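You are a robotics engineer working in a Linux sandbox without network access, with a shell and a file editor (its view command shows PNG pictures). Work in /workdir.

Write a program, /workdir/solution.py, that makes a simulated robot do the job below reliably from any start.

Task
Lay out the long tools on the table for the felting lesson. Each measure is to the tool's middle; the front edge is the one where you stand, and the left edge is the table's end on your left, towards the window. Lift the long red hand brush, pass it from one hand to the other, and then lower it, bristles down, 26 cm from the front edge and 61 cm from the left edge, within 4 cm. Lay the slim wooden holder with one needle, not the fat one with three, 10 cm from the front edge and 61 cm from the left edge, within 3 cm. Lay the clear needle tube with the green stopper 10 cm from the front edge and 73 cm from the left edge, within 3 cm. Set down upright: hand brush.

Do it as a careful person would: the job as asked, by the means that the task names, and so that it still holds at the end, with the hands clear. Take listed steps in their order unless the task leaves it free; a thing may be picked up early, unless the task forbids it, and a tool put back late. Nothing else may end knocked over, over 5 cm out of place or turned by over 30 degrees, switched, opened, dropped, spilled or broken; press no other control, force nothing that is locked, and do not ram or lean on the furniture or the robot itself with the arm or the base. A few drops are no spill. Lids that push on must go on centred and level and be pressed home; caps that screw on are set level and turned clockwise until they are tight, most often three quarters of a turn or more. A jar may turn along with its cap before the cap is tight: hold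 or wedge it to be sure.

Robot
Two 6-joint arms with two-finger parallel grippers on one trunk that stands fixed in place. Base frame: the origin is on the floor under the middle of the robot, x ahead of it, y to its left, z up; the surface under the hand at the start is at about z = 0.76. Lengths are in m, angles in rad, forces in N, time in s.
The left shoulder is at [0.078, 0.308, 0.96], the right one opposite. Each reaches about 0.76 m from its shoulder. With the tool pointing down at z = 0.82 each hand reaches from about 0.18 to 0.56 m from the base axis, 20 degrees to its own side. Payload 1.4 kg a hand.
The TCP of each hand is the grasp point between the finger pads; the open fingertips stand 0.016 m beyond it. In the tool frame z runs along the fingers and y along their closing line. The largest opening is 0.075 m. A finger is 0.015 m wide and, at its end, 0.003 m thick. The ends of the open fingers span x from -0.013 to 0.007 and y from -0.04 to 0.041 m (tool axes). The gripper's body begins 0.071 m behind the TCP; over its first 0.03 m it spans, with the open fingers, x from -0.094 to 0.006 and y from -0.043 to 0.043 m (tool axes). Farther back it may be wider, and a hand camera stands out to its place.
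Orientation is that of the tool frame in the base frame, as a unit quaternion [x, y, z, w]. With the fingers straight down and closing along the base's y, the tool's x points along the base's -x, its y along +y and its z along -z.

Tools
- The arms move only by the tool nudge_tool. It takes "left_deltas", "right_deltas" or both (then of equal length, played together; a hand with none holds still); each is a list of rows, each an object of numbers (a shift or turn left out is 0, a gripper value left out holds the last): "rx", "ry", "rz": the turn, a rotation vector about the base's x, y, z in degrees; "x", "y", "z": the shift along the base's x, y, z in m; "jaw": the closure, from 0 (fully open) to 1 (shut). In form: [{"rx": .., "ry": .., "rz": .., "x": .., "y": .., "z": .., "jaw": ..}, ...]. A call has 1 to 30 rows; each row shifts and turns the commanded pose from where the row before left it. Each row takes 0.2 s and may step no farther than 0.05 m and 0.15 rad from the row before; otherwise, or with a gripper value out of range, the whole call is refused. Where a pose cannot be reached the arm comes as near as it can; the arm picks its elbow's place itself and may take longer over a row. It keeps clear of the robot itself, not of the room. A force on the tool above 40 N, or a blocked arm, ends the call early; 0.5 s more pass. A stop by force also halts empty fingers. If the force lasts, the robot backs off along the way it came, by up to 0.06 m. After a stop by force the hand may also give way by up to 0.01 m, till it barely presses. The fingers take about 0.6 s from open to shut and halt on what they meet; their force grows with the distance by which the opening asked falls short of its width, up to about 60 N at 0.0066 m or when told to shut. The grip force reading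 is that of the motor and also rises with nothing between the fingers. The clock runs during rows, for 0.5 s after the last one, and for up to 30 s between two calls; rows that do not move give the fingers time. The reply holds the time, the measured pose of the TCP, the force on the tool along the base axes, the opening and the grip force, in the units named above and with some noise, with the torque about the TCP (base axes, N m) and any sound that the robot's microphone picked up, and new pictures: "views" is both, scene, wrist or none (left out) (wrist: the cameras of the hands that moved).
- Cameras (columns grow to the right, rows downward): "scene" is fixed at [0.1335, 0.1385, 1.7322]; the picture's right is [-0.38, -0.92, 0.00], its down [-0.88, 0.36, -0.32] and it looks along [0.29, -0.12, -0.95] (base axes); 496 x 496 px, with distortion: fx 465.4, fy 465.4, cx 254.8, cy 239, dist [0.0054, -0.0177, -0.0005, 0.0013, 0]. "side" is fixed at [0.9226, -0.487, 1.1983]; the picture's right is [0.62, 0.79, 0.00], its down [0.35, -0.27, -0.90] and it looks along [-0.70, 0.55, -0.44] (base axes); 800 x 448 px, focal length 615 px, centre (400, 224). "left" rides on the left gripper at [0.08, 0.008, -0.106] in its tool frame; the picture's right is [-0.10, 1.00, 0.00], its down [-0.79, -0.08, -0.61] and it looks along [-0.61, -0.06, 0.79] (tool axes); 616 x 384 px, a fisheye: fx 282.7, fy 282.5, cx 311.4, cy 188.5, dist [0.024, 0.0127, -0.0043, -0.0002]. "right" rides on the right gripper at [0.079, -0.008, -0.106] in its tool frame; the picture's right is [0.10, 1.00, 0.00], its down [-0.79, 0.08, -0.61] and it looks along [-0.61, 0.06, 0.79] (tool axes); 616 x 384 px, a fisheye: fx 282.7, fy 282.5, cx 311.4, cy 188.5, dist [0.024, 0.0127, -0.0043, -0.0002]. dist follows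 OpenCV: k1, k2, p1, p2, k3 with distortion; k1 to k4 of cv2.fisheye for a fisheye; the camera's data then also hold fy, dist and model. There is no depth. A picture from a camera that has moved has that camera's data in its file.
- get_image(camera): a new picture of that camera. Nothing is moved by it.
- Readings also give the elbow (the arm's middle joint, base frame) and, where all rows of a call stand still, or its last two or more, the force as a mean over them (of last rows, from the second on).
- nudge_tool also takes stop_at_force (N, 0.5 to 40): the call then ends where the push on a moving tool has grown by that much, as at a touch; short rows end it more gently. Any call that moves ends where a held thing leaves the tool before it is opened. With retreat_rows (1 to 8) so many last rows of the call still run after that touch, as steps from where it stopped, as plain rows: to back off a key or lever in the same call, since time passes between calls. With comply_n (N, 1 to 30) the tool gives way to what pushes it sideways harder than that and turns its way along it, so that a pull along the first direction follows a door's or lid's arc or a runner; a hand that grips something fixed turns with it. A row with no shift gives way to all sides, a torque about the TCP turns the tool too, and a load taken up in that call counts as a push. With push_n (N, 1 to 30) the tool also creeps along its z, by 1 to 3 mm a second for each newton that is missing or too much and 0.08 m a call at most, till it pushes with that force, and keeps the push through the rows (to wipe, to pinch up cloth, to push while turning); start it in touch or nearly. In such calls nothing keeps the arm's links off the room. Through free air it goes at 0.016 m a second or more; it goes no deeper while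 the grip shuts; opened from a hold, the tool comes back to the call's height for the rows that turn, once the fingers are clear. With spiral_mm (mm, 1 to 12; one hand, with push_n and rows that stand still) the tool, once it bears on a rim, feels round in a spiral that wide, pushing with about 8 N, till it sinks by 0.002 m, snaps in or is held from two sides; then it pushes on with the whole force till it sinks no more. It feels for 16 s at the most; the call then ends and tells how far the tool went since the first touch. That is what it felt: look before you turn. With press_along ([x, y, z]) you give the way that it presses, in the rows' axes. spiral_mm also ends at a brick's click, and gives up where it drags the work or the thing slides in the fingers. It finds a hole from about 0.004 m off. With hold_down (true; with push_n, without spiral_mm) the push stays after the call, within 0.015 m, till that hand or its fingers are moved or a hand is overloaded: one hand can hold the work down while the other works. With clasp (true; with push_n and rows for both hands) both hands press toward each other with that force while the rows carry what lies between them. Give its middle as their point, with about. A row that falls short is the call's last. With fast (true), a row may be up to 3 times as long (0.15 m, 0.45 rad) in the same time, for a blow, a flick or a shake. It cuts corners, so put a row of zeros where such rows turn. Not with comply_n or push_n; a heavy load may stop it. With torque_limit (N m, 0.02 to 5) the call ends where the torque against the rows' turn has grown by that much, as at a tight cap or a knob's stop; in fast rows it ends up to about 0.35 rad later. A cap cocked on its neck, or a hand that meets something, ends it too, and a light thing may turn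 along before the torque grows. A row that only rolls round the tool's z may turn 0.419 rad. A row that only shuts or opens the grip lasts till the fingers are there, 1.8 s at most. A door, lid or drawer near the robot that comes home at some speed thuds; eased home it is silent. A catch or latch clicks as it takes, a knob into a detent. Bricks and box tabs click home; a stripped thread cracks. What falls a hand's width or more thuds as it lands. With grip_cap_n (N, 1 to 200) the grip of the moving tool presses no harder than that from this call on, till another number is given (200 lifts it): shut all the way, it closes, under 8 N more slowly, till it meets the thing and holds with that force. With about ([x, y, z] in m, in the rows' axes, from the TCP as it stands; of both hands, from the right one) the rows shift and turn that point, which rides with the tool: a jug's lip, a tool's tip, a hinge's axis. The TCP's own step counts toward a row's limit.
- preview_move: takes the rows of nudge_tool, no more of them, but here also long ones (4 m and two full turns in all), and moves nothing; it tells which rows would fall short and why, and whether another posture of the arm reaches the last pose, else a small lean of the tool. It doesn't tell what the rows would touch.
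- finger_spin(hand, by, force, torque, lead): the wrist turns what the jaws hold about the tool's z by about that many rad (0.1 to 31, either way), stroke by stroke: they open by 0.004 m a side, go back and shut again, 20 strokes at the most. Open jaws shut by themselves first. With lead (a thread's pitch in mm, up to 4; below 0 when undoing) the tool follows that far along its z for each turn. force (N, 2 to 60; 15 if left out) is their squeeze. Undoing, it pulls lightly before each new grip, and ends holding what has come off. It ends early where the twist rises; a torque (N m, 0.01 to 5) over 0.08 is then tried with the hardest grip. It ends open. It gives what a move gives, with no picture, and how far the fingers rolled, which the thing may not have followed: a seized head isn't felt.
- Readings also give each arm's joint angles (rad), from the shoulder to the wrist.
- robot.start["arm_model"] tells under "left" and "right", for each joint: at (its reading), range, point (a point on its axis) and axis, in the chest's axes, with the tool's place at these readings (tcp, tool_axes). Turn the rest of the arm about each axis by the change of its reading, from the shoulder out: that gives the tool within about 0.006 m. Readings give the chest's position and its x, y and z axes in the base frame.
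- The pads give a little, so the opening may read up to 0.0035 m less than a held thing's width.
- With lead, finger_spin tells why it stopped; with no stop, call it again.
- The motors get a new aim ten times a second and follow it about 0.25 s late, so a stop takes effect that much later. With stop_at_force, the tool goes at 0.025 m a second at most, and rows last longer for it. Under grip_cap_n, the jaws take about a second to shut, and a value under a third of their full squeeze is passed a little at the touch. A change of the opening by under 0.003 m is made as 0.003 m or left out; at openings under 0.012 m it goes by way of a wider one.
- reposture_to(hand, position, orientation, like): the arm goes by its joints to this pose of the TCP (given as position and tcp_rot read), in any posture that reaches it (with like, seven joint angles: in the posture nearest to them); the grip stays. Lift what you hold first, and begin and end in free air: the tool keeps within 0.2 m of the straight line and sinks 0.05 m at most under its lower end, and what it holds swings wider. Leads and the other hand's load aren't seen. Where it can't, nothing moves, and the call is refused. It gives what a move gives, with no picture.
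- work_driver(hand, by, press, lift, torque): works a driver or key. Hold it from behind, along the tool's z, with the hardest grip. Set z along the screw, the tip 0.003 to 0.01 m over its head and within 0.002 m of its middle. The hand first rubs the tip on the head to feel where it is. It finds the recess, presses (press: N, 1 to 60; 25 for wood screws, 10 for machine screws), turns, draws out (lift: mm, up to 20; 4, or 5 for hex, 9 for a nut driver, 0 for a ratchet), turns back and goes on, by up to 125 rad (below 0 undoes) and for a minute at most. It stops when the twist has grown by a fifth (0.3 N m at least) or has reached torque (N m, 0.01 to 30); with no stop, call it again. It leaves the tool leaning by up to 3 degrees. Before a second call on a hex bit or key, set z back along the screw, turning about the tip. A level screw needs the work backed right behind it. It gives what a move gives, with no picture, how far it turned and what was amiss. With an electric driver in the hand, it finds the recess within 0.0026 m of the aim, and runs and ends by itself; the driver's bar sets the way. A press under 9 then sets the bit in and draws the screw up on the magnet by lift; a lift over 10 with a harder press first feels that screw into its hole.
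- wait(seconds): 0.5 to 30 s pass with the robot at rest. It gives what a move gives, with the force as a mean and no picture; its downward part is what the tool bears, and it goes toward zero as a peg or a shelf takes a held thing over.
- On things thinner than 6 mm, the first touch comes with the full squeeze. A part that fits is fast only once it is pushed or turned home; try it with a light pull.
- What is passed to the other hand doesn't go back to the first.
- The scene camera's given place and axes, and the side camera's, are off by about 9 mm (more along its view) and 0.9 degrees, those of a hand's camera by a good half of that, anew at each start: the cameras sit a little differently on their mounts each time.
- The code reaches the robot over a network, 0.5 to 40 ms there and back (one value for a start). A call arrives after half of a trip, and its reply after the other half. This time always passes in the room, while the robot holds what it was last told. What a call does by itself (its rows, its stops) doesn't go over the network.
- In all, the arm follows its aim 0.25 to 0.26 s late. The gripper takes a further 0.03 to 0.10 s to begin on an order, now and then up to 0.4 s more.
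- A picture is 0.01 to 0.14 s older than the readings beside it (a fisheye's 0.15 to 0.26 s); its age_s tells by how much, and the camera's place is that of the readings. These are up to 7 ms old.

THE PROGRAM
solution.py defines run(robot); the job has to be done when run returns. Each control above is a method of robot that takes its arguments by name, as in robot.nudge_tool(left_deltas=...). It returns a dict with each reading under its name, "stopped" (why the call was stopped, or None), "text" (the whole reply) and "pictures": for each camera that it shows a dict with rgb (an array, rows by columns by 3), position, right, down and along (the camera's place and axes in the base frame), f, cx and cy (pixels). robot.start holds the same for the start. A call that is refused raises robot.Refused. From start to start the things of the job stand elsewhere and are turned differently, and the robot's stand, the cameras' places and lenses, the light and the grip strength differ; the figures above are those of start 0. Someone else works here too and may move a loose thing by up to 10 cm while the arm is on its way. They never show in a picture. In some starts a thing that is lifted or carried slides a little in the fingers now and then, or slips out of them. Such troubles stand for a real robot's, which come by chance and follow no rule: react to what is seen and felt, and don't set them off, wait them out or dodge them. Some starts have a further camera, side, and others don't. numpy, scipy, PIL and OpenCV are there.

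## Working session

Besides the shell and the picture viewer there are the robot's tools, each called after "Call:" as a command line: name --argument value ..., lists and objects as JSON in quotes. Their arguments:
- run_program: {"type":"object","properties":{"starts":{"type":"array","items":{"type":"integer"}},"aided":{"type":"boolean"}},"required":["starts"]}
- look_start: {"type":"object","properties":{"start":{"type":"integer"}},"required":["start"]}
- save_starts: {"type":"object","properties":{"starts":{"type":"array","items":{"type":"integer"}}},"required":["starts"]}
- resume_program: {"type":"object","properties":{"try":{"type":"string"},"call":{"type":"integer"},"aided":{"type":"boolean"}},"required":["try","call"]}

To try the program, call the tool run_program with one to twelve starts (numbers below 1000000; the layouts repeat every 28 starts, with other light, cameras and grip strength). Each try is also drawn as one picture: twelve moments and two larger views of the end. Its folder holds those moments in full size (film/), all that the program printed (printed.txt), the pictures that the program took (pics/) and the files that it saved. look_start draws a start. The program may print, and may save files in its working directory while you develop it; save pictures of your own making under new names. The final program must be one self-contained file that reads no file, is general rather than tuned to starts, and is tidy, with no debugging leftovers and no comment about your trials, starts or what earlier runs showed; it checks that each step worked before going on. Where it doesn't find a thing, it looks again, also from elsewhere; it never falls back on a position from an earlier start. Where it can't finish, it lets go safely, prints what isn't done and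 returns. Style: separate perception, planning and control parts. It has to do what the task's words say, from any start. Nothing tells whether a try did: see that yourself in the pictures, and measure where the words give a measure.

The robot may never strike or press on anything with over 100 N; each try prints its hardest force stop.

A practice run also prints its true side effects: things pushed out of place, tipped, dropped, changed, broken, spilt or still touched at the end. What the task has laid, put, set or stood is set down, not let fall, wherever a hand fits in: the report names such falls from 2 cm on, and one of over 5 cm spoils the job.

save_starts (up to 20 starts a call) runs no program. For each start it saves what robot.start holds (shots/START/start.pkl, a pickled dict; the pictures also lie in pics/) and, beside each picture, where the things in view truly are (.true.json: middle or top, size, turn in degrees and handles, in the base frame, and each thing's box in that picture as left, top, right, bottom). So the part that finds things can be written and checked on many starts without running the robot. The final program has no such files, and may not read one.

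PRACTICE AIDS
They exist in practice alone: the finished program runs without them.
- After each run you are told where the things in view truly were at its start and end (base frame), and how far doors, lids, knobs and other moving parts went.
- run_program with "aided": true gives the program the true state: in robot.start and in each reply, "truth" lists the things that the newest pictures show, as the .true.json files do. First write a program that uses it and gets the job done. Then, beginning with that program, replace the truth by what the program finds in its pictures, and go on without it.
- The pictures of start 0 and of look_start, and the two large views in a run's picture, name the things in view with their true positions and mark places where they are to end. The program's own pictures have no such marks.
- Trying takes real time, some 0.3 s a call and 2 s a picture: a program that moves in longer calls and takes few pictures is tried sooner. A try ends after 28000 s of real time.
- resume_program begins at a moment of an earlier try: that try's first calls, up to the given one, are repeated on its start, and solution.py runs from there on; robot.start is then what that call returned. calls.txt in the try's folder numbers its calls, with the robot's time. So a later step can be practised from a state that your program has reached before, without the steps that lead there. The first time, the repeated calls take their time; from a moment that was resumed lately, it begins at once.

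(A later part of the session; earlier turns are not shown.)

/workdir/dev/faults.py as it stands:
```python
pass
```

```bash
cd /workdir; cat dev/src/k_plan.py; cat dev/wrap.py dev/build.py
```

```text
# ======================================================================================
# Planning
# ======================================================================================

STAND_OFFS = (0.09, 0.045)  # how far back from a grip the hand stops to look
TRANSIT_Z = TABLE_Z + 0.15
HIGH_LIFT, LOW_LIFT = 0.10, 0.04
TRUNK_FRONT = 0.15
IMPOSSIBLE = 1000.0

# Pairs of poses (left, right) from which the hands overlook the table. They rest at the first.
STANDS = (
    (tool_pose((0.27, 0.46, 1.0), 0.0, 2.0), tool_pose((0.27, -0.40, 1.0), 0.0, 2.0)),
    (tool_pose((0.39, 0.54, 1.0), 0.0, 10.0), tool_pose((0.41, -0.22, 1.0), 0.0, 10.0)),
    (tool_pose((0.36, 0.22, 1.02), 0.0, 12.0), tool_pose((0.28, -0.06, 1.0), 0.0, 5.0)),
    (tool_pose((0.36, 0.42, 0.98), 45.0, 12.0), tool_pose((0.36, -0.34, 0.98), 60.0, 12.0)),
    (tool_pose((0.36, 0.16, 0.98), -60.0, 12.0), tool_pose((0.36, -0.20, 0.98), -45.0, 12.0)),
)


def lattice(low, high, step=0.015):
    """Points that fill a box."""
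    axes = [np.linspace(a, b, int((b - a) / step) + 2) for a, b in zip(low, high)]
    return np.stack(np.meshgrid(*axes), -1).reshape(-1, 3)


# The gripper's body and its camera, in the tool frame.
HAND_BODY = np.vstack([lattice((-0.094, -0.045, -0.10), (0.006, 0.045, -0.071), 0.025),
                       lattice((0.02, -0.025, -0.13), (0.10, 0.025, -0.09), 0.025)])


def opening_for(tool):
    return 2 * tool.radius + 0.027


def fingers(tool):
    """Points on the fingers, opened to take a tool, in the tool frame."""
    half = opening_for(tool) / 2
    return np.vstack([lattice((-0.008, y - 0.002, -0.02), (0.007, y + 0.002, 0.016)) for y in (-half, half)])


def backed(hand, distance):
    return hand @ pose((0.0, 0.0, -distance))


def within_reach(arm, goal):
    """A pose in the air, drawn towards the shoulder as far as the arm needs."""
    inward = -pose(yaw=arm.bearing(goal))[:3, 0]
    choices = [shifted(goal, pull * inward) for pull in np.arange(0.0, 0.15, 0.005)]
    return choices[np.argmax(arm.kinematics.room(list(map(arm.reading_for, choices))) > 0.06)]


def raised(arm, hand, height):
    """A hand's pose brought up to a height, if it is lower."""
    return within_reach(arm, shifted(hand, max(height - hand[2, 3], 0.0) * UP))


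def transit(arm, goal):
    """A route for an empty hand that stays above everything on the table."""
    distance, angle = gap(arm.pose(), goal)
    if distance < 0.08 and angle < 20.0:
        return [goal]
    return [raised(arm, end, TRANSIT_Z) for end in (arm.pose(), goal) if end[2, 3] < TRANSIT_Z - 0.02] + [goal]


class Options:
    """Poses to choose from, each with the cost of choosing it."""

    def __init__(self, pairs):
        self.poses, self.costs = map(np.array, zip(*pairs))

    def __add__(self, other):
        return Options([*zip(self.poses, self.costs), *zip(other.poses, other.costs)])


def head_grips(leans):
    """Grips on the flat sides of the brush's head, facing the handle."""
    return Options((tool_pose((0.075, 0.0, 0.053), 180.0, lean), abs(lean - 20.0) / 10.0) for lean in leans)


def handle_grips(leans, headings=(0.0,), rolls=(0.0,)):
    """Grips on the brush's handle, from any side of it."""
    return Options((pose((-0.055, 0.0, 0.062), roll=roll) @ tool_pose((0.0, 0.0, 0.002), heading, lean),
                    abs(lean - 20.0) / 10.0 + heading / 180.0)
                   for lean, heading, roll in itertools.product(leans, headings, rolls))


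def grips_on(tool, place):
    """The ways in which one hand can take a tool, as poses of the hand in the tool's frame."""
    if tool is not BRUSH:
        return Options(
            (tool_pose((slide, 0.0, 0.016 * np.cos(lean) + 0.007 * np.sin(lean) - tool.radius),
                       heading, np.degrees(lean)), 3.0 * lean + 100.0 * abs(slide + 0.003))
            for lean, heading, slide in itertools.product(np.radians([10, 17, 24, 31, 38]), (0.0, 180.0),
                                                          (-0.003, -0.022, 0.016)))
    if is_upright(place):
        return head_grips((10, 20, 28, 36)) + handle_grips((10, 20, 28, 36))
    topmost = np.degrees(np.arctan2(-place[2, 1], place[2, 2]))
    grips = handle_grips((0, 15, 30), (0.0, 180.0), topmost + np.array([-25.0, -15.0, 0.0, 15.0, 25.0]))
    grips.poses = grips.poses @ pose((0.0, 0.0, -0.004))
    return grips


@dataclass
class Handover:
    giver: "Arm"
    giver_grip: np.ndarray
    meeting: np.ndarray
    taker: "Arm"
    taker_grip: np.ndarray


class Planner:
    """Chooses hands, grips and places: within the arms' reach, and clear of the other tools."""

    def __init__(self, corner, places):
        self.corner, self.places = corner, places

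    def on_table(self, from_front, from_left, heading=0.0, height=0.0):
        return self.corner @ pose((from_front, -from_left, height), heading)

    def miss(self, tool):
        """How far a tool is from its spot, as a share of what is allowed."""
        off = self.places[tool][:2, 3] - self.on_table(*tool.spot)[:2, 3]
        return np.linalg.norm(off) / tool.tolerance

    def rests_at_spot(self, tool):
        """The brush is best laid along the front edge; the thin tools side by side, pointing away."""
        front, left = tool.spot
        headings = np.arange(-180.0, 180.0, 10.0)
        skews = {BRUSH: 1.5 * (np.abs(headings) - 90.0), HOLDER: headings,
                 TUBE: 90.0 - np.abs(np.abs(headings) - 90.0)}[tool]
        height = 0.0 if tool is BRUSH else tool.radius
        return Options((self.on_table(front - short, left, heading, height),
                        min((skew / 30.0) ** 2, 5.0 + abs(skew) / 30.0) + 400.0 * short)
                       for (heading, skew), short in itertools.product(zip(headings, skews), (0.0, 0.01)))

    def interim_rests(self):
        """Places where the brush can wait for a new grip: upright if possible, else on its side."""
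        return Options((self.on_table(0.17, left, heading) @ rest, cost)
                       for left, heading, (rest, cost) in itertools.product(
                           (0.52, 0.62), range(0, 360, 30), zip(BRUSH_RESTS, (40.0, 200.0, 200.0))))

    def clearance(self, tool, points):
        """The least distance of each set of points from the tools other than this one."""
        distances = [other.distance(place, points).min(-1)
                     for other, place in self.places.items() if other is not tool]
        return np.min(distances + [np.ones(points.shape[:-2])], axis=0)

    def holding_costs(self, arm, tool, places, grips):
        """The cost of holding a tool at each place (rows) with each grip (columns)."""
        hands = places.poses[:, None] @ grips.poses[None]
        parts = np.vstack([HAND_BODY, fingers(tool)])
        points = np.einsum("pgij,nj->pgni", hands[..., :3, :3], parts) + hands[..., None, :3, 3]
        heights = points[..., 2] - TABLE_Z
        usable = ((heights[..., :len(HAND_BODY)].min(-1) > 0.018) & (heights.min(-1) > -0.004)
                  & (points[..., 0].min(-1) > TRUNK_FRONT)
                  & (hands[..., 2, 2] < -0.3) & (np.abs(hands[..., 2, 1]) < 0.95))
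        readings = np.reshape([arm.reading_for(hand) for hand in hands[usable]], (-1, 4, 4))
        room = np.full(usable.shape, -1.0)
        if usable.any():
            room[usable] = np.minimum(arm.kinematics.room(readings),
                                      arm.kinematics.room(backed(readings, STAND_OFFS[-1])))
        bulk = np.array([apply(place, lattice(*tool.box)) for place in places.poses])
        clearance = np.minimum(self.clearance(tool, points), self.clearance(tool, bulk)[:, None])
        return (np.where(room > 0.0, 10.0 * np.maximum(1.0 - room / 0.2, 0.0) ** 2, IMPOSSIBLE)
                + 20.0 * np.maximum(1.0 - clearance / 0.02, 0.0) ** 2
                + 15.0 * np.maximum(-arm.side * hands[..., 1, 3] - 0.08, 0.0)
                + 5.0 * np.maximum(hands[..., 0, 0], 0.0) + 3.0 * hands[..., 2, 1] ** 2 + places.costs[:, None])

    def moving_costs(self, arm, tool, starts, grips, ends):
        """The cost of taking a tool from each start (rows) to its best end, with each grip (columns)."""
        return (self.holding_costs(arm, tool, starts, grips) + grips.costs
                + self.holding_costs(arm, tool, ends, grips).min(0))

    def plan_move(self, arms, tool, rests):
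        """The hand and the grip with which to take a tool to one of the rests."""
        here, grips = Options([(self.places[tool], 0.0)]), grips_on(tool, self.places[tool])
        costs = np.array([self.moving_costs(arm, tool, here, grips, rests)[0] for arm in arms])
        arm, grip = np.unravel_index(np.argmin(costs), costs.shape)
        if costs.min() >= IMPOSSIBLE:
            raise Failure(f"the {tool.name} is out of reach")
        return arms[arm], grips.poses[grip]

    def plan_rest(self, arm, rests):
        """The rest that is best for what a hand holds, with the grip as it is now."""
        costs = self.holding_costs(arm, arm.load, rests, Options([(arm.grip, 0.0)]))[:, 0]
        if costs.min() >= IMPOSSIBLE:
            raise Setback(f"the {arm.load.name} cannot be set down with this grip")
        return rests.poses[np.argmin(costs)]

    def plan_handover(self, pairs):
        """The best way to take the standing brush to its spot by way of a giver and a taker."""
        here, rests = Options([(self.places[BRUSH], 0.0)]), self.rests_at_spot(BRUSH)
        ends = head_grips((22, 29, 36)), handle_grips((22, 29, 36))
        best, least = None, IMPOSSIBLE
        for (giver, taker), end in itertools.product(pairs, (0, 1)):
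            given, taken = ends[end], ends[1 - end]
            along = giver.side * (90.0, -90.0)[end]
            meetings = Options(
                (self.on_table(front, left, along + skew, HIGH_LIFT), 40.0 * (0.18 - front) + abs(skew) / 15.0)
                for front, left, skew in itertools.product((0.18, 0.14, 0.10), (0.56, 0.61, 0.66), (0, -15, 15)))
            giving = self.moving_costs(giver, BRUSH, meetings, given, here)
            taking = self.moving_costs(taker, BRUSH, meetings, taken, rests)
            costs = giving.min(1) + taking.min(1) - meetings.costs
            row = np.argmin(costs)
            if costs[row] < least:
                best, least = Handover(giver, given.poses[giving[row].argmin()], meetings.poses[row],
                                       taker, taken.poses[taking[row].argmin()]), costs[row]
        return best

    def plan_lift(self, arm, rest):
        """How high a tool is carried to a rest: low, unless it is the brush or has to cross one."""
        if arm.load is BRUSH:
            return HIGH_LIFT
        parts = np.vstack([HAND_BODY, apply(inverse(arm.grip), lattice(*arm.load.box))])
        hands = arm.path(*(shifted(hand, LOW_LIFT * UP) for hand in (arm.pose(), rest @ arm.grip)))
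        swept = np.array([apply(hand, parts) for hand in hands])
        return LOW_LIFT if self.clearance(arm.load, swept).min() > 0.015 else HIGH_LIFT
# ---- development wrapper ----
import pickle, time, traceback, sys
np.set_printoptions(precision=3,suppress=True,linewidth=200)
def _fmt(e): return f"{np.round(e[:3]*1000,1)} {np.round(np.degrees(e[3:]),1)}"
def _show(P):
    h,b,p=Rotation.from_matrix(P[:3,:3]).as_euler('ZXY',degrees=True); return f"{np.round(P[:3,3],3)} h{h:.0f} l{wrapped(180-p):.0f} b{b:.0f}"
def _obj(P):
    h,p,r=Rotation.from_matrix(P[:3,:3]).as_euler('ZYX',degrees=True); return f"{np.round(P[:3,3],3)} y{h:.1f} p{p:.1f} r{r:.1f}"
_S=dict(n=0,t=0,truth={},log=[],job=None,F=np.eye(4))
_out=open('dev.txt','w')
def _p(*a): print(f"[{_S['n']:3d} {_S['t']:6.1f}]",*a,file=_out,flush=True)
_NAMES={BRUSH:'hand brush',HOLDER:'slim wooden needle holder',TUBE:'spare needle tube'}
class _Robot:
    def __init__(s,r): s.r=r; s.start=r.start; s.Refused=r.Refused; s.note(r.start)
    def note(s,rep):
        for t in rep.get('truth') or []: _S['truth'][t['name']]=dict(t,n=_S['n'])
        _S['t']=rep.get('time',_S['t'])
    def __getattr__(s,name):
        def f(**kw):
            rep=getattr(s.r,name)(**kw); _S['n']+=1; s.note(rep)
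            if rep.get('stopped'): _p('STOPPED',rep['stopped'])
            extra=[l for l in rep.get('text','').split('\n') if not l.startswith(('left_','right_','time','chest','left joints','right joints')) and name=='nudge_tool']
            extra=[l for l in extra if not rep.get('pictures') or 'heard' in l]
            if extra: _p('TEXT',extra)
            _S['log'].append((name,kw,{k:v for k,v in rep.items() if k!='pictures'}))
            return rep
        return f
def _truth(tool):
    t=_S['truth'].get(_NAMES[tool])
    if not t: return ''
    return f" TRUE({t['n']}) {np.round(apply(_S['F'],t['centre']),3)} y{t.get('yaw')} t{t.get('tilt')} z{t.get('foot_top_z')}"
def _wrap(cls,name,before=None,after=None):
    old=getattr(cls,name)
    def new(self,*a,**k):
        if before: before(self,*a,**k)
        r=old(self,*a,**k)
        if after: after(r,self,*a,**k)
        return r
    setattr(cls,name,new)
def _map(r,eyes):
    _p('map',r,None if eyes.corner is None else _obj(eyes.corner),[np.round(m*1000,1) for m in eyes.mounts.values()],_fmt(eyes.scene.error))
    t=_S['truth'].get('craft table')
    if t and r:
        true=pose((t['top'][0]-0.49,t['top'][1]+0.76,0.76)); _S['F']=eyes.corner@inverse(true); _p('  corner error',_fmt(difference(true,eyes.corner)))
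    pickle.dump(dict(total=eyes.table.total,weight=eyes.table.weight,on_table=eyes.table.on_table,corner=eyes.corner),open('map.pkl','wb'))
_wrap(Eyes,'make_map',after=_map)
def _look(views,eyes,arms,scene=False):
    for a,v in zip(arms,views): _p('  look',a.hand,_show(a.pose()),'err',_fmt(v.error),getattr(v,'support',None),'' if v.registered else 'UNREGISTERED')
    pickle.dump(dict(places={t.name:p for t,p in eyes.places.items()},truth=dict(_S['truth']),F=_S['F'],views=[dict({k:x for k,x in vars(v).items() if k not in('colours','rgb')},rgb=v.rgb.astype(np.uint8)) for v in views]),open(f"look{_S['n']:03d}.pkl",'wb'))
_wrap(Eyes,'look',after=_look)
_wrap(Eyes,'find',after=lambda r,e,tool,views:_p('  find',tool.name,_obj(e.places[tool]) if r else 'NONE',_truth(tool)))
def _grip(r,e,arm,views):
    _p('  expected',_obj(arm.load_pose()),'grip',_show(arm.grip))
    if r is None: _p('  grip NONE',_truth(BRUSH))
    else: B=arm.pose()@inverse(r); _p('  measured',_obj(B),'grip',_show(r),'mid',np.round(apply(B,(0,0,0.039)),3),_truth(BRUSH))
_wrap(Eyes,'grip_on_brush',after=_grip)
_wrap(Rig,'settle',after=lambda r,g,arm,goal:_p('  settled',arm.hand,_show(goal),_fmt(difference(goal,arm.pose())),'lag',_fmt(difference(arm.command,arm.read))))
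_wrap(Rig,'lower',after=lambda r,g,arm,goal,**k:_p('  lowered',arm.hand,_show(goal),_fmt(difference(goal,arm.pose())),'lag',_fmt(difference(arm.command,arm.read)),_S['log'][-1][2][arm.hand+'_wrist_force']))
_wrap(Rig,'shut',after=lambda r,g,arm,tool,grip:_p('  shut',arm.hand,arm.width,_S['log'][-1][2][arm.hand+'_finger_force'],_show(grip)))
def _moved(r,g,routes):
    for a,route in routes.items():
        d,ang=gap(route[-1],a.pose()); _p('  moved',a.hand,_show(route[-1]),f'{d*1000:.0f}mm {ang:.1f}deg w{a.width}','SHORT' if d>0.015 or ang>3 else '')
_wrap(Rig,'move',after=_moved)
for _n in ('see_to','inspect','pick_up','hand_over','set_down','let_go'):
    _wrap(Job,_n,before=lambda j,*a,_n=_n:_p(_n.upper(),*[getattr(x,'name',getattr(x,'hand','')) for x in a]))
def _sb(self,*a): Exception.__init__(self,*a); _p('RAISE',type(self).__name__,*a)
Failure.__init__=_sb
exec(open('/workdir/dev/faults.py').read())
_run=run
def run(robot):
    t=time.time()
    try: _run(_Robot(robot))
    except Exception: _p(traceback.format_exc()); print(traceback.format_exc())
    pickle.dump(_S['log'],open('log.pkl','wb')); print('calls',_S['n'],'sim',_S['t'],'real',round(time.time()-t))
import glob, sys
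text=''.join(open(f).read() for f in sorted(glob.glob('/workdir/dev/src/*.py')))
open('/workdir/dev/built.py','w').write(text)
if sys.argv[1]=='final': open('/workdir/solution.py','w').write(text)
else:
    opts=dict(a.split('=') for a in sys.argv[2:])
    open('/workdir/solution.py','w').write(text+f'\nOPTS={opts!r}\n'+open('/workdir/dev/wrap.py').read())
```

```bash
cd /workdir; cat dev/src/e_tools.py dev/src/f_eyes.py
```

```text
# The brush's frame: x towards the head, z up from the bristles' tips, the origin at its middle.
BRUSH_SPINE = np.column_stack([np.linspace(-0.13, 0.135, 19), np.zeros(19),
                               np.interp(np.linspace(-0.13, 0.135, 19), [-0.14, 0.02], [0.067, 0.053])])
STANDING_DOUBT = np.array([0.05, 0.05, 0.002, *np.radians([1.0, 1.0, 20.0])])
FALLEN_DOUBT = np.array([0.05, 0.05, 0.006, *np.radians([8.0, 5.0, 20.0])])
HELD_DOUBT = np.array([0.015, 0.004, 0.008, *np.radians([4.0, 8.0, 3.0])])
BRUSH_RESTS = (pose(), pose((0.0, 0.052, 0.018), roll=90.0), pose((0.0, -0.052, 0.018), roll=-90.0),
               pose((0.0, 0.0, 0.069), pitch=4.0, roll=180.0))


def rounded_box(offsets, half_sizes, radius):
    excess = np.stack([np.abs(o) - h + radius for o, h in zip(offsets, half_sizes)], -1)
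    return np.linalg.norm(np.maximum(excess, 0.0), axis=-1) + np.minimum(excess.max(-1), 0.0) - radius


def brush_distance(points):
    """The signed distance of points, in the brush's frame, from its red head and handle."""
    x, y, z = np.moveaxis(points, -1, 0)
    head = rounded_box((x - 0.062, y, z - 0.052),
                       (0.080, np.interp(x, [0.095, 0.142], [0.0175, 0.0132]), 0.0065), 0.003)
    share = np.clip(-x / 0.139, 0.0, 1.0)
    handle = rounded_box((x + 0.069, y, z - 0.058 - 0.0095 * share),
                         (0.070, 0.0117 - 0.0018 * share, 0.0102 - 0.0022 * share), 0.008)
    return np.minimum(head, handle)


def is_upright(brush):
    return brush[2, 2] > np.cos(np.radians(15.0))


class BrushFinder:
    """Fits the brush's shape to the red outlines in views of one moment."""

    def __init__(self, views):
        self.views = views
        origins, rays, free = [np.zeros((0, 3))], [np.zeros((0, 3))], [np.zeros(0, bool)]
        for view in views:
            pixels, against_wood = self.outline(view.colours)
            if len(pixels):
                every = max(1, len(pixels) // 160)
                camera = view.camera()
                rays.append(view.rays(pixels[::every]) @ camera[:3, :3].T)
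                origins.append(np.tile(camera[:3, 3], (len(rays[-1]), 1)))
                free.append(against_wood[::every])
        self.origins, self.rays, self.free = map(np.concatenate, (origins, rays, free))

    @staticmethod
    def outline(colours):
        """The red areas' border pixels, and which of them are not the border of something in front."""
        red = ndimage.binary_fill_holes(grown(shrunk(colours.red, 1), 1))
        beyond = ((colours.brightness > -0.7) & (colours.redness + colours.yellowness > -0.25)
                  & colours.inside & ~red)
        beyond[:4], beyond[-4:], beyond[:, :4], beyond[:, -4:] = False, False, False, False
        pixels, free = [], []
        for axis, way in itertools.product((0, 1), (1, -1)):
            border = red & ~np.roll(red, way, axis)
            pixels.append((np.argwhere(border) - 0.5 * way * np.eye(2)[axis])[:, ::-1])
            free.append(np.roll(beyond, 3 * way, axis)[border])
        return np.concatenate(pixels), np.concatenate(free)

    def grazing_points(self, brush):
        """The point of each outline ray that lies deepest in the brush, or nearest to it."""
        to_brush = inverse(brush)
        origins, rays = apply(to_brush, self.origins), self.rays @ to_brush[:3, :3].T
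        offsets = BRUSH_SPINE - origins[:, None]
        reaches = np.einsum("nki,ni->nk", offsets, rays)
        nearest = np.argmin((offsets ** 2).sum(-1) - reaches ** 2, axis=1)
        span = 0.03 / np.maximum(np.hypot(rays[:, 1], rays[:, 2]), 0.25)
        index = np.arange(len(rays))
        reaches = reaches[index, nearest][:, None] + span[:, None] * np.linspace(-1.0, 1.0, 21)
        points = origins[:, None] + reaches[..., None] * rays[:, None]
        return apply(brush, points[index, np.argmin(brush_distance(points), axis=1)])

    def misses(self, brush, points):
        distances = brush_distance(apply(inverse(brush), points))
        return np.where(self.free, distances, np.maximum(distances, 0.0))

    def fit(self, guess, doubt, axes, pivot):
        """The pose near the guess that fits best; doubt holds along the given axes, about pivot."""
        def moved(scaled):
            return disturbed(guess, ((scaled * doubt).reshape(2, 3) @ axes.T).ravel(), pivot)

        scaled = np.zeros(6)
        for scale in (0.02, 0.012, 0.008, 0.005, 0.004, 0.003, 0.002, 0.002, 0.0015, 0.0015):
            points = self.grazing_points(moved(scaled))
            now = self.misses(moved(scaled), points)
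            rates = np.stack([self.misses(moved(scaled + 0.01 * unit), points) - now
                              for unit in np.eye(6)], 1) / 0.01
            weights = 0.15 / scale ** 2 / (1.0 + (now / scale) ** 2) ** 2
            normal = rates.T @ (weights[:, None] * rates) + np.eye(6)
            scaled -= np.linalg.solve(normal, rates.T @ (weights * now) + scaled)
        return moved(scaled)

    def score(self, brush):
        """How many outline points the pose explains; 0 if the pictures contradict it."""
        misses = self.misses(brush, self.grazing_points(brush))
        fits = np.exp(-(misses / 0.003) ** 2)
        spine = apply(brush, BRUSH_SPINE)[None]
        on_wood = np.mean([sample(view.colours.wood, view.project(spine)) for view in self.views])
        sound = (fits.sum() > 0.6 * (np.abs(misses) < 0.025).sum() and on_wood < 0.12
                 and fits[self.free].sum() > 25)
        return fits.sum() if sound else 0.0

    def guesses(self):
        """Level poses along the longest red patch of each view."""
        grid = Grid((0.12, -0.7), (0.85, 0.9), 0.004)
        for view, height in itertools.product(self.views, (0.055, 0.018)):
            points = grid.points(TABLE_Z + height)
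            red = sample(view.colours.red, view.project(points)) > 0.5
            labels, count = ndimage.label(grown(red, 4))
            patches = [principal_axis(points[red & (labels == label)][:, :2])
                       for label in range(1, count + 1) if (red & (labels == label)).sum() > 40]
            if patches:
                middle, way, length = max(patches, key=lambda patch: patch[2])
                slack = max(0.28 - length, 0.0) / 2
                for slide, turn, rest in itertools.product(
                        (-slack, 0.0, slack) if slack > 0.02 else (0.0,), (0.0, 180.0),
                        BRUSH_RESTS[:1] if height > 0.05 else BRUSH_RESTS[1:]):
                    yield pose((*(middle + slide * way), TABLE_Z), heading_of(way) + turn) @ rest

    def on_table(self, last=None):
        """The pose of the brush at rest on the table, or None."""
        if self.free.sum() < 25:
            return None
        best, best_score = None, 0.0
        for guess in itertools.chain([] if last is None else [last], self.guesses()):
            standing = is_upright(guess)
            level = pose(yaw=heading_of(guess[:, 0]))
            guess = pose((*guess[:2, 3], TABLE_Z)) @ level if standing else guess
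            brush = self.fit(guess, STANDING_DOUBT if standing else FALLEN_DOUBT, level[:3, :3],
                             apply(guess, (0.0, 0.0, 0.052)))
            score = self.score(brush) * (1.0 if standing else 0.93)
            if score > best_score * 1.02:
                best, best_score = brush, score
        return best

    def in_hand(self, expected, grip_point):
        """The pose of the brush that is held at a point, or None."""
        if self.free.sum() < 25:
            return None
        fits = [self.fit(expected @ pose((slide, 0.0, 0.0)), HELD_DOUBT, expected[:3, :3], grip_point)
                for slide in (0.0, -0.025, 0.025)]
        scores = np.array([self.score(brush) for brush in fits]) * (1.03, 1.0, 1.0)
        return fits[np.argmax(scores)] if scores.max() > 0.0 else None


def principal_axis(points):
    """The middle, direction and length of a long patch of points."""
    way = np.linalg.svd(points - points.mean(0), full_matrices=False)[2][0]
    along = (points - points.mean(0)) @ way
    return points.mean(0) + way * (along.max() + along.min()) / 2, way, np.ptp(along)


class RodFinder:
    """Finds the thin tools that lie on the table by how their colour differs from the wood's."""

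    def __init__(self, view, table, height):
        self.view, self.grid, self.height = view, table.grid, TABLE_Z + height
        self.plan = Plan(view, self.grid, self.height)
        self.usable = self.plan.seen & table.on_table & (self.plan.sharpness > 0.25)
        self.wood = self.usable & (sample(view.colours.wood, self.plan.pixels) > 0.5)
        self.usable &= sample(view.colours.dark | view.colours.red, self.plan.pixels) < 0.2
        yellowness = self.plan.draw(view.colours.yellowness)
        wood_level = masked_blur(yellowness, self.wood, 16.0)
        self.yellow = (yellowness - wood_level) * self.usable

    def patches(self, mask, areas):
        """The cells of each patch whose area is in a range."""
        labels, _ = ndimage.label(mask)
        for label, box in enumerate(ndimage.find_objects(labels), 1):
            cells = np.argwhere(labels[box] == label) + [box[0].start, box[1].start]
            if areas[0] < len(cells) * CELL ** 2 < areas[1]:
                yield cells

    def strip(self, image, frame, alongs, acrosses):
        """An image's values on a lattice in a tool's frame."""
        along, across = np.meshgrid(alongs, acrosses, indexing="ij")
        points = apply(frame, np.stack([along, across, 0.0 * along], -1))
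        return sample(image, ((points[..., :2] - self.grid.low) / CELL)[..., ::-1])

    def sighting(self, frame):
        row, column = np.round((frame[:2, 3] - self.grid.low) / CELL).astype(int)
        return frame, ndimage.map_coordinates(self.plan.sharpness, [[row], [column]], order=0)[0]

    def holders(self):
        """Sightings (pose, sharpness) of a slim wooden handle, with x towards its needle."""
        for cells in self.patches(self.yellow > 0.12, (0.0004, 0.003)):
            points = self.grid.place(cells)[:, :2]
            middle, way, length = principal_axis(points)
            along = (points - middle) @ way
            if (along < -0.3 * length).sum() < (along > 0.3 * length).sum():
                way, along = -way, -along
            frame = pose((*(middle + way * (0.049 - length / 2)), self.height), heading_of(way))
            eye = apply(inverse(frame), self.view.camera()[:3, 3])
            slant = eye[2] / np.hypot(eye[1], eye[2])
            width = slant * len(cells) * CELL ** 2 / length
            flanks = self.strip(self.wood | ~self.usable, frame, np.linspace(-0.04, 0.03, 15),
                                np.array([-1.0, 1.0]) * (0.010 / slant + 0.008))
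            whole = self.strip(self.usable, frame, [-0.055, 0.05], [0.0]).min() > 0.5
            if 0.072 < length < 0.118 and 0.006 < width < 0.016 and flanks.mean() > 0.6 and whole:
                yield self.sighting(frame)

    def tubes(self):
        """Sightings (pose, sharpness) of a grey tube, with x away from its green stopper."""
        green = (sample(self.view.colours.green, self.plan.pixels) > 0.5) & self.plan.seen
        alongs, acrosses = np.linspace(0.018, 0.082, 17), np.linspace(-0.02, 0.02, 21)
        core = np.where(np.abs(acrosses) < 0.007, 1 / 7, np.where(np.abs(acrosses) > 0.015, -1 / 6, 0.0))
        for cells in self.patches(grown(green, 1), (0.00008, 0.0012)):
            stopper = self.grid.place(cells, self.height).mean(0)
            frames = [pose(stopper, yaw) for yaw in range(0, 360, 4)]
            contrasts = [np.clip(-self.strip(self.yellow, frame, alongs, acrosses), -0.05, 0.15) @ core
                         for frame in frames]
            best = int(np.argmax(np.mean(contrasts, 1)))
            frame, clear = frames[best], contrasts[best] > 0.04
            on_wood = self.strip(self.wood, frame, alongs[clear], [-0.02, 0.02]) if clear.sum() > 8 else 0
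            if np.mean(on_wood) > 0.5:
                grey = np.maximum(-self.strip(self.yellow, frame, alongs[clear], acrosses) - 0.04, 1e-6)
                centres = grey @ acrosses / grey.sum(1)
                slope, offset = np.polyfit([0.0, 0.0, *alongs[clear]], [0.0, 0.0, *centres], 1)
                yield self.sighting(frame @ pose((0.0, offset, 0.0), np.degrees(np.arctan(slope)))
                                    @ pose((0.042, 0.0, 0.0)))


class Eyes:
    """Takes and registers pictures, and keeps where the tools were last seen."""

    def __init__(self, rig):
        self.rig = rig
        self.table = TableMap()
        self.corner = None
        self.places = {}
        self.mounts = {arm: np.zeros(3) for arm in rig.arms}
        self.scene = None
        self.shots = {arm: [] for arm in rig.arms}

    def collect(self):
        """Keeps a picture from each open hand for the map, and a first one of the scene."""
        pictures = self.rig.pictures_from(self.rig.arms)
        for arm in self.rig.arms:
            self.shots[arm].insert(0, (pictures[arm.hand], arm.read))
        self.scene = self.scene or View(self.rig.scene_picture())

    def make_map(self):
        """Maps the table from the collected pictures; tells whether its corner was found."""
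        views = {}
        for arm, shots in self.shots.items():
            self.mounts[arm] = measure_mount([View(*shot) for shot in shots])
            views[arm] = [View(*shot, self.mounts[arm]) for shot in shots]
        self.table = TableMap()
        placed = self.table.build([self.scene, *itertools.chain(*zip(*views.values()))])
        for arm in self.rig.arms:
            for view in reversed(views[arm]):
                arm.calibrate(view)
        self.corner = self.table.find_corner(placed) if len(placed) > 3 else None
        return self.corner is not None

    def look(self, arms, scene=False):
        """New views from hands, whose true poses are measured anew by them, and of the scene."""
        pictures = self.rig.pictures_from(arms)
        views = [View(pictures[arm.hand], arm.read, self.mounts[arm]) for arm in arms]
        for arm, view in zip(arms, views):
            view.error = arm.error()
            self.table.register(view)
            arm.calibrate(view)
        if scene:
            views.append(View(self.rig.scene_picture()))
            views[-1].error = self.scene.error
        return views

    def find(self, tool, views):
        """Tells whether the views show a tool on the table, and notes its place if so."""
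        if tool is BRUSH:
            place = BrushFinder(views).on_table(self.places.get(BRUSH))
        else:
            sightings = [sighting for view in views for sighting in self.rods(tool, view)]
            place = max(sightings, key=lambda sighting: sighting[1])[0] if sightings else None
        if place is not None:
            self.places[tool] = place
        return place is not None

    def rods(self, tool, view):
        """A view's sightings of a thin tool, without those that are bristles of the brush."""
        finder = RodFinder(view, self.table, tool.radius)
        for place, sharpness in finder.holders() if tool is HOLDER else finder.tubes():
            ray = np.linspace(place[:3, 3], view.camera()[:3, 3], 100)
            if BRUSH not in self.places or BRUSH.distance(self.places[BRUSH], ray).min() > 0.005:
                yield place, sharpness

    def grip_on_brush(self, arm, views):
        """The pose of a hand in the frame of the brush that it holds, or None if unclear."""
        hand = arm.pose()
        brush = BrushFinder(views).in_hand(arm.load_pose(), hand[:3, 3])
        return None if brush is None else inverse(brush) @ hand
```

```bash
cd /workdir; cat dev/src/b_view.py dev/src/c_map.py dev/src/d_tips.py; cat dev/lib.py dev/brief.py dev/showlog.py
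```

```text
# ======================================================================================
# Perception: pictures and the map of the table
# ======================================================================================

CELL = 0.0015
FIXED_CAMERA_DOUBT = np.array([0.008] * 3 + [np.radians(0.9)] * 3)
HAND_DOUBT = np.array([0.005] * 3 + [np.radians(3.0)] * 3)


def blur(image, sigma):
    return cv2.GaussianBlur(np.asarray(image, np.float32), (0, 0), sigma)


def masked_blur(image, mask, sigma):
    """The local mean of an image over the pixels of a mask."""
    mask = mask.astype(np.float32)
    mask = mask[..., None] * np.ones(image.shape[2], np.float32) if image.ndim == 3 else mask
    return blur(image * mask, sigma) / (blur(mask, sigma) + 1e-4)


def grown(mask, cells):
    disc = cv2.getStructuringElement(cv2.MORPH_ELLIPSE, (2 * cells + 1,) * 2)
    return cv2.dilate(mask.astype(np.uint8), disc) > 0


def shrunk(mask, cells):
    return ~grown(~mask, cells)


def sample(image, pixels):
    """The image's values at a 2-D array of pixels; 0 outside of it."""
    return cv2.remap(np.asarray(image, np.float32), pixels.astype(np.float32), None,
                     cv2.INTER_LINEAR)


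class View:
    """A picture, with its lens and with the error of the pose that was read for it."""

    def __init__(self, picture, read_tool=None, mount_shift=np.zeros(3)):
        self.rgb = np.asarray(picture["rgb"], np.float32)
        self.focal = np.array([picture["f"], picture.get("fy", picture["f"])], float)
        self.middle = np.array([picture["cx"], picture["cy"]], float)
        self.dist = np.array(picture.get("dist", np.zeros(5)), float)
        self.fisheye = picture.get("model") == "fisheye"
        self.read_camera = pose(picture["position"])
        axes = np.array([picture["right"], picture["down"], picture["along"]]).T
        self.read_camera[:3, :3] = Rotation.from_matrix(axes).as_matrix()
        self.read_tool = read_tool
        self.on_hand = read_tool is not None
        if self.on_hand:
            self.read_camera[:3, 3] += read_tool[:3, :3] @ mount_shift
        self.pivot = (read_tool if self.on_hand else self.read_camera)[:3, 3]
        self.doubt = HAND_DOUBT if self.on_hand else FIXED_CAMERA_DOUBT
        self.error = np.zeros(6)
        self.registered = False
        self.colours = Colours(self)

    def camera(self, error=None):
        return disturbed(self.read_camera, self.error if error is None else error, self.pivot)

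    def tool(self):
        return disturbed(self.read_tool, self.error)

    def project(self, points):
        x, y, z = np.moveaxis(apply(inverse(self.camera()), points), -1, 0)
        return self.pixels_of(x, y, z)

    def pixels_of(self, x, y, z):
        """The pixels of points given in the camera's axes."""
        if self.fisheye:
            radius = np.hypot(x, y) + 1e-12
            angle = np.minimum(np.arctan2(radius, z), 1.5)
            scale = angle * np.polyval([*self.dist[::-1], 1.0], angle * angle) / radius
            u, v = x * scale, y * scale
        else:
            k1, k2, p1, p2, k3 = self.dist
            a, b = (np.clip(c / np.maximum(z, 1e-6), -1.2, 1.2) for c in (x, y))
            square = a * a + b * b
            scale = np.polyval([k3, k2, k1, 1.0], square)
            u = a * scale + 2 * p1 * a * b + p2 * (square + 2 * a * a)
            v = b * scale + 2 * p2 * a * b + p1 * (square + 2 * b * b)
        return np.stack([u, v], -1) * self.focal + self.middle

    def rays(self, pixels):
        """The unit rays of pixels, in the camera's axes."""
        flat = ((np.reshape(pixels, (-1, 1, 2)) - self.middle) / self.focal).astype(np.float64)
        undistort = cv2.fisheye.undistortPoints if self.fisheye else cv2.undistortPoints
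        rays = np.column_stack([undistort(flat, np.eye(3), self.dist)[:, 0], np.ones(len(flat))])
        return rays / np.linalg.norm(rays, axis=1, keepdims=True)

    def rays_to(self, points):
        rays = apply(inverse(self.camera()), points)
        return rays / np.linalg.norm(rays, axis=-1, keepdims=True)

    def on_plane(self, rays, height=TABLE_Z, error=None):
        """Where rays meet a level plane."""
        camera = self.camera(error)
        rays = rays @ camera[:3, :3].T
        reach = (height - camera[2, 3]) / np.minimum(rays[:, 2], -1e-3)
        return camera[:3, 3] + rays * reach[:, None]


class Colours:
    """A picture's pixels sorted by colour, reckoned from the colour of the table's wood."""

    def __init__(self, view):
        logs = np.log(blur(view.rgb, 0.6) + 6.0)
        self.light = np.log(view.rgb.mean(2) + 6.0)
        redness, yellowness = logs[..., 0] - logs[..., 1], logs[..., 1] - logs[..., 2]
        rows, columns = np.mgrid[0:view.rgb.shape[0], 0:view.rgb.shape[1]]
        off_axis = np.hypot(columns - view.middle[0], rows - view.middle[1]) / view.focal[0]
        self.inside = off_axis < 1.08
        warm = (self.inside & (redness > 0.05) & (redness < 0.5) & (redness + yellowness > 0.17)
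                & (self.light > np.log(60.0)))
        warm = warm if warm.sum() > 500 else self.inside
        bright = warm & (self.light >= np.median(self.light[warm]))
        self.redness = redness - np.median(redness[bright])
        self.yellowness = yellowness - np.median(yellowness[bright])
        self.brightness = logs.mean(2) - np.median(logs.mean(2)[bright])
        self.red = self.inside & (self.redness > 0.38) & (self.yellowness < 0.5 * self.redness - 0.15)
        self.green = self.inside & (self.redness < -0.4) & (self.yellowness > -0.05) & (self.brightness > -1.6)
        self.dark = (self.brightness < -0.75) & (self.redness < 0.2) & (self.yellowness < 0.08)
        wood = ((np.abs(self.redness) < 0.14) & (np.abs(self.yellowness) < 0.15)
                & (self.redness + self.yellowness > -0.2) & (self.brightness > -0.95) & self.inside)
        self.wood = shrunk(blur(wood, 1.5) > 0.6, 2) & ~grown(self.red | self.dark, 3)


class Grid:
    """Square cells on a level plane: rows run along x, columns along y."""

    def __init__(self, low, high, cell=CELL):
        self.low, self.cell = np.array(low, float), cell
        self.shape = tuple(np.round((np.array(high) - low) / cell).astype(int))

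    def points(self, height=TABLE_Z):
        cells = np.moveaxis(np.indices(self.shape), 0, -1)
        return self.place(cells, height)

    def place(self, cells, height=TABLE_Z):
        flat = self.low + np.asarray(cells) * self.cell
        return np.concatenate([flat, np.full(flat.shape[:-1] + (1,), height)], -1)


class Plan:
    """A picture redrawn as seen from straight above, on a grid at some height."""

    def __init__(self, view, grid, height=TABLE_Z):
        self.pixels = view.project(grid.points(height)).astype(np.float32)
        along_x, along_y = np.gradient(self.pixels, axis=(0, 1))
        area = np.abs(along_x[..., 0] * along_y[..., 1] - along_x[..., 1] * along_y[..., 0])
        self.finest = np.sqrt(np.maximum((along_x ** 2).sum(-1), (along_y ** 2).sum(-1))) + 1e-6
        self.sharpness = area / self.finest / grid.cell / 1000.0  # pixels per mm, at the worst
        self.seen = sample(view.colours.inside, self.pixels) > 0.99

    def draw(self, image):
        """The image on the grid, smoothed where a cell covers several pixels."""
        share = np.clip((self.finest - 1.2) / 2.0, 0.0, 1.0)
        share = share[..., None] if image.ndim == 3 else share
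        return (1 - share) * sample(image, self.pixels) + share * sample(blur(image, 1.4), self.pixels)


class Grain:
    """The wood grain of the table with even contrast, and how well each cell of it is known."""

    def __init__(self, pattern, weight):
        self.pattern, self.weight = pattern.astype(np.float32), weight.astype(np.float32)

    @classmethod
    def of(cls, view, grid, on_table):
        plan = Plan(view, grid)
        known = (sample(view.colours.wood, plan.pixels) > 0.99) & (plan.sharpness > 0.22) & on_table
        light = plan.draw(view.colours.light)
        band = masked_blur(light, known, 0.9) - masked_blur(light, known, 5.0)
        band = np.clip(band / (np.sqrt(masked_blur(band * band, known, 10.0)) + 0.004), -2.5, 2.5)
        return cls(band * known, known * np.minimum(plan.sharpness, 0.9) ** 2)

    def match(self, other, reach, half=20, limit=140):
        """Patches of this grain found in another: their cells, shifts and weighting matrices."""
        mine, theirs = (self.weight > 0).astype(np.float32), (other.weight > 0).astype(np.float32)
        share = cv2.blur(mine * theirs, (2 * half + 1,) * 2)
        share[:half], share[-half:], share[:, :half], share[:, -half:] = 0, 0, 0, 0
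        stride = max(12, int(np.sqrt((share > 0.6).sum() / limit)))
        pattern, known = np.pad(other.pattern, reach), np.pad(theirs, reach)
        cells, shifts, weights = [], [], []
        for row, column in np.argwhere(share[::stride, ::stride] > 0.6) * stride:
            patch = np.s_[row - half:row + half + 1, column - half:column + half + 1]
            window = np.s_[row - half:row + half + 2 * reach + 1,
                           column - half:column + half + 2 * reach + 1]
            peak = correlation_peak(self.pattern[patch], mine[patch], pattern[window], known[window])
            if peak is not None:
                cells.append((row, column))
                shifts.append(peak[0] - reach)
                weights.append(peak[1])
        return np.reshape(cells, (-1, 2)), np.reshape(shifts, (-1, 2)), np.reshape(weights, (-1, 2, 2))


def correlation_peak(patch, patch_known, window, window_known):
    """Where a patch fits best in a window, and a matrix that weighs misses of that place."""
    def slide(big, small):
        return cv2.matchTemplate(big, small, cv2.TM_CCORR)

    energy = slide(window * window, patch_known) * slide(window_known, patch * patch)
    score = slide(window, patch) / np.sqrt(np.maximum(energy, (0.35 * patch.size) ** 2))
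    row, column = np.unravel_index(np.argmax(score), score.shape)
    top = score[row, column]
    if top < 0.4 or not (0 < row < score.shape[0] - 1 and 0 < column < score.shape[1] - 1):
        return None
    near = score[row - 1:row + 2, column - 1:column + 2].astype(float)
    slope = np.array([near[2, 1] - near[0, 1], near[1, 2] - near[1, 0]]) / 2
    twist = (near[0, 2] + near[2, 0] - near[0, 0] - near[2, 2]) / 4
    bend = np.array([[2 * top - near[0, 1] - near[2, 1], twist],
                     [twist, 2 * top - near[1, 0] - near[1, 2]]])
    sizes, ways = np.linalg.eigh(bend)
    if sizes[0] <= 1e-4:
        return None
    spread = np.hypot(0.25, 0.15 * np.sqrt(max(1.0 - top, 0.05) / sizes)) * CELL
    offset = np.clip(np.linalg.solve(bend, slope), -1.0, 1.0)
    return np.array([row, column]) + offset, ways.T / spread[:, None]

EDGE_EVIDENCE = 1.0


class TableMap:
    """The table's grain and edges, pieced together from pictures; it registers further ones."""

    def __init__(self):
        self.grid = Grid((0.12, -0.70), (0.90, 0.90))
        self.on_table = np.ones(self.grid.shape, bool)
        self.total = np.zeros(self.grid.shape, np.float32)
        self.weight = np.zeros(self.grid.shape, np.float32)
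        self.random = np.random.default_rng(0)

    def grain_of(self, view):
        return Grain.of(view, self.grid, self.on_table)

    def add(self, view, share=1.0):
        grain = self.grain_of(view)
        self.total += share * grain.pattern * grain.weight
        self.weight += share * grain.weight

    def build(self, views):
        """Registers the views with the first and with each other; returns those that fit."""
        placed, waiting = views[:1], list(views[1:])
        self.redraw(placed)
        for view in waiting * 2:
            if not view.registered and self.register(view, looseness=(5.0, 1.3)):
                self.add(view)
                placed.append(view)
        for _ in range(2 if len(placed) > 1 else 0):
            self.adjust(placed)
        self.redraw(placed)
        return placed

    def redraw(self, views):
        self.total[:], self.weight[:] = 0.0, 0.0
        for view in views:
            view.registered = True
            self.add(view)

    def register(self, view, looseness=(1.5, 1.0)):
        """Finds the error of a view's pose; tells whether enough of the grain agrees with it."""
        doubt = view.doubt * np.repeat(looseness, 3)
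        known = Grain(self.total / np.maximum(self.weight, 1e-6), self.weight)
        guess = view.error
        for reach, tolerance in ((50, 0.005), (8, 0.003), (4, 0.002)):
            cells, shifts, weights = self.grain_of(view).match(known, reach)
            if len(cells) < 8:
                break
            rays = view.rays_to(self.grid.place(cells))
            targets = self.grid.place(cells + shifts)

            def misses(error):
                return (view.on_plane(rays, error=error) - targets)[:, :2]

            start, agree = self.consensus(misses, view.error, doubt, tolerance)
            if agree.sum() < 8:
                break
            view.error = least_squares(
                lambda error: np.concatenate([weighted(weights, misses(error))[agree].ravel(),
                                              error / doubt]),
                start, loss="soft_l1", x_scale=doubt).x
            view.support = (agree.sum(), len(agree))
        else:
            view.registered = agree.mean() > 0.45 and np.abs(view.error / doubt).max() < 4.0
        if not view.registered:
            view.error = guess
        return view.registered

    def consensus(self, misses, error, doubt, tolerance):
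        """The pose error on which most matches agree, and which matches these are."""
        now = misses(error)
        rates = np.stack([(misses(error + step) - now) / 0.01 for step in 0.01 * np.diag(doubt)], -1)
        picks = self.random.integers(len(now), size=(1500, 3))
        picked = rates[picks].reshape(-1, 6, 6) / 0.002
        wanted = -now[picks].reshape(-1, 6, 1) / 0.002
        across = picked.transpose(0, 2, 1)
        steps = np.linalg.solve(across @ picked + np.eye(6), across @ wanted)[..., 0]
        left = np.linalg.norm(now + np.einsum("nij,kj->kni", rates, steps), axis=2)
        best = np.argmax(np.maximum(1.0 - (left / (1.5 * tolerance)) ** 2, 0.0).sum(1))
        return error + steps[best] * doubt, left[best] < 1.5 * tolerance

    def adjust(self, views):
        """Spreads the errors over all views, so that their readings together fix the frame."""
        grains = [self.grain_of(view) for view in views]
        ties = []
        for i, j in itertools.combinations(range(len(views)), 2):
            cells, shifts, weights = grains[i].match(grains[j], 4, limit=70)
            if len(cells) >= 6:
                ties.append((i, views[i].rays_to(self.grid.place(cells)),
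                             j, views[j].rays_to(self.grid.place(cells + shifts)), weights))
        doubts = np.array([view.doubt for view in views])

        def residuals(scaled):
            errors = scaled.reshape(-1, 6) * doubts
            parts = [scaled]
            for i, rays_i, j, rays_j, weights in ties:
                miss = weighted(weights, views[i].on_plane(rays_i, error=errors[i])[:, :2]
                                - views[j].on_plane(rays_j, error=errors[j])[:, :2])
                parts.append((0.5 * miss / (1.0 + (miss ** 2).sum(1, keepdims=True) / 4) ** 0.35).ravel())
            return np.concatenate(parts)

        start = np.array([view.error for view in views]) / doubts
        best = least_squares(residuals, start.ravel(), max_nfev=25).x.reshape(-1, 6)
        for view, error in zip(views, best * doubts):
            view.error = error

    def find_corner(self, views):
        """The pose of the table's front left corner (x into the table, y off its end), or None."""
        points = self.grid.points()
        slopes = np.zeros((2,) + self.grid.shape, np.float32)
        for view in views:
            plan = Plan(view, self.grid)
            usable = shrunk(plan.seen & (plan.sharpness > 0.2), 4)
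            light = blur(plan.draw(view.colours.light), 1.2)
            slopes += np.clip(np.gradient(light), -0.05, 0.05) * usable
        agreement = self.agreement(views)
        for axis, inward in ((0, 14), (1, -14)):
            inner, outer = np.roll(agreement, -inward, axis), np.roll(agreement, inward, axis)
            slopes[axis] *= np.clip(inner - outer, 0.0, 0.5)
        front_evidence, front, skew = self.strongest_line(
            slopes[0], points[..., 0], points[..., 1], np.arange(-0.1, 0.1, 0.002))
        depth = points[..., 0] - front - skew * points[..., 1]
        strip = (depth > 0.01) & (depth < 0.28) & (points[..., 1] > 0.3)
        left_evidence, left, _ = self.strongest_line(
            -slopes[1] * strip, points[..., 1], depth - 0.14, -skew + np.arange(-0.02, 0.021, 0.005))
        if min(front_evidence, left_evidence) < EDGE_EVIDENCE:
            return None
        left += 0.14 * skew
        corner = pose((front + skew * left, left, TABLE_Z), -np.degrees(np.arctan(skew)))
        inside = apply(inverse(corner), points)
        self.on_table = (inside[..., 0] > 0.002) & (inside[..., 1] < -0.002)
        return corner

    def agreement(self, views):
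        """How alike the views' grain is, cell by cell: high on the table, nil off it."""
        patterns = np.array([self.grain_of(view).pattern for view in views])
        count = (patterns != 0).sum(0)
        products = patterns.sum(0) ** 2 - (patterns ** 2).sum(0)
        return blur(products, 7.0) / (blur(count * (count - 1), 7.0) + 0.5)

    @staticmethod
    def strongest_line(slope, across, along, skews):
        """The line across = offset + skew * along with the most slope: (that sum, offset, skew)."""
        cells = np.nonzero(slope)
        best = (0.0, 0.0, 0.0)
        for skew in skews:
            bins = np.maximum((across[cells] - skew * along[cells]) / CELL + 0.5, 0.0).astype(int)
            sums = ndimage.gaussian_filter1d(np.bincount(bins, slope[cells], minlength=1), 0.8)
            best = max(best, (sums.max(), sums.argmax() * CELL, skew))
        return best


def weighted(weights, misses):
    return np.einsum("nij,nj->ni", weights, misses)

# ======================================================================================
# Perception: fingertips and tools
# ======================================================================================

OPEN_FINGERTIPS = np.array([[0.0068, -0.039, 0.015], [0.0068, 0.039, 0.015]])


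def find_fingertips(views):
    """The pixels of the open fingertips: the top ends of what stays dark in all pictures."""
    brightness = np.percentile([view.colours.brightness for view in views], 70, axis=0)
    tips = []
    for column, row in views[0].pixels_of(*apply(tool_to_camera(views[0]), OPEN_FINGERTIPS).T):
        top, left = int(row) - 45, int(column) - 45
        window = brightness[top:top + 100, left:left + 90]
        finger, table = np.percentile(window[70:], 15), np.median(window[:20])
        level = np.log((np.exp(finger) + np.exp(table)) / 2)
        fine = cv2.resize(window, None, fx=4, fy=4, interpolation=cv2.INTER_LINEAR)
        labels, _ = ndimage.label(grown(shrunk(fine < level, 6), 6))
        counts = np.bincount(labels[-1], minlength=2)[1:]
        cells = np.argwhere(labels == 1 + np.argmax(counts))
        if table - finger < 0.4 or counts.max() == 0 or cells[:, 0].min() == 0:
            return None
        end = cells[cells[:, 0] <= cells[:, 0].min() + 6]
        tips.append([left + (end[:, 1].mean() - 1.5) / 4, top + (end[:, 0].min() - 2.0) / 4])
    return np.array(tips)


def tool_to_camera(view):
    return inverse(view.read_camera) @ view.read_tool


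def measure_mount(views):
    """How far a hand's camera sits from its given place (tool axes); nil if unclear."""
    tips = find_fingertips(views)
    if tips is None:
        return np.zeros(3)
    frame = tool_to_camera(views[0])
    fit = least_squares(
        lambda shift: (views[0].pixels_of(*apply(frame, OPEN_FINGERTIPS - shift).T) - tips).ravel(),
        np.zeros(3))
    return fit.x if np.abs(fit.fun).max() < 4.0 and np.abs(fit.x).max() < 0.022 else np.zeros(3)

import glob, time
from common import *
for f in sorted(glob.glob('/workdir/dev/src/*.py')): exec(compile(open(f).read(),f,'exec'))
np.set_printoptions(precision=3,suppress=True,linewidth=200)
def rd(r,h):
    P=pose(r[h+'_position']); P[:3,:3]=Rotation.from_quat(r[h+'_tcp_rot']).as_matrix(); return P
def mkview(r,c): return View(r['pictures'][c], rd(r,c) if c in HANDS else None)
def fmt(e): return f"{np.round(e[:3]*1000,1)} {np.round(np.degrees(e[3:]),1)}"
def top(im): return np.ascontiguousarray(im[::-1,::-1])
def show(P):
    h,b,p=Rotation.from_matrix(P[:3,:3]).as_euler('ZXY',degrees=True); return f"{np.round(P[:3,3],3)} h{h:.0f} l{wrapped(180-p):.0f} b{b:.0f}"
def showobj(P):
    h,p,r=Rotation.from_matrix(P[:3,:3]).as_euler('ZYX',degrees=True); return f"{np.round(P[:3,3],3)} y{h:.1f} p{p:.1f} r{r:.1f}"
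import sys,glob,re,os
for d in sorted(glob.glob(f'/workdir/runs/{sys.argv[1]}*')):
    print('==',os.path.basename(d),open(d+'/printed.txt').read().strip().split('\n')[-1])
    for l in open(d+'/dev.txt'):
        if re.search(r'RAISE|STOPPED|TEXT|UNREG|NONE|corner error|SHORT|Trace|Error|FAULT'+('|'+sys.argv[2] if len(sys.argv)>2 else ''),l): print('  ',l.rstrip()[:230])
import pickle,sys,numpy as np
np.set_printoptions(precision=4,suppress=True,linewidth=200)
L=pickle.load(open(f'/workdir/runs/{sys.argv[1]}/log.pkl','rb')); h=sys.argv[2]
cum=np.zeros(3)
for n,(name,kw,rep) in enumerate(L,1):
    rows=kw.get(h+'_deltas')
    if not rows: continue
    d=np.array([[r.get(k,0) for k in('x','y','z','rx','ry','rz')] for r in rows]).sum(0); cum+=d[:3]
    if n==1: base=np.array(rep[h+'_position'])-cum
    if int(sys.argv[3])<=n<=int(sys.argv[4]):
        print(n,len(rows),'d',np.round(d[:3]*1000,1),np.round(d[3:],1),[r['jaw'] for r in rows if 'jaw' in r],'pos',rep[h+'_position'],'lag',np.round((np.array(rep[h+'_position'])-base-cum)*1000,1),'F',rep[h+'_wrist_force'],'w',rep[h+'_width'],rep[h+'_finger_force'],rep['time'],[l for l in rep['text'].split('\n') if 'heard' in l],rep['stopped'] or '')
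```

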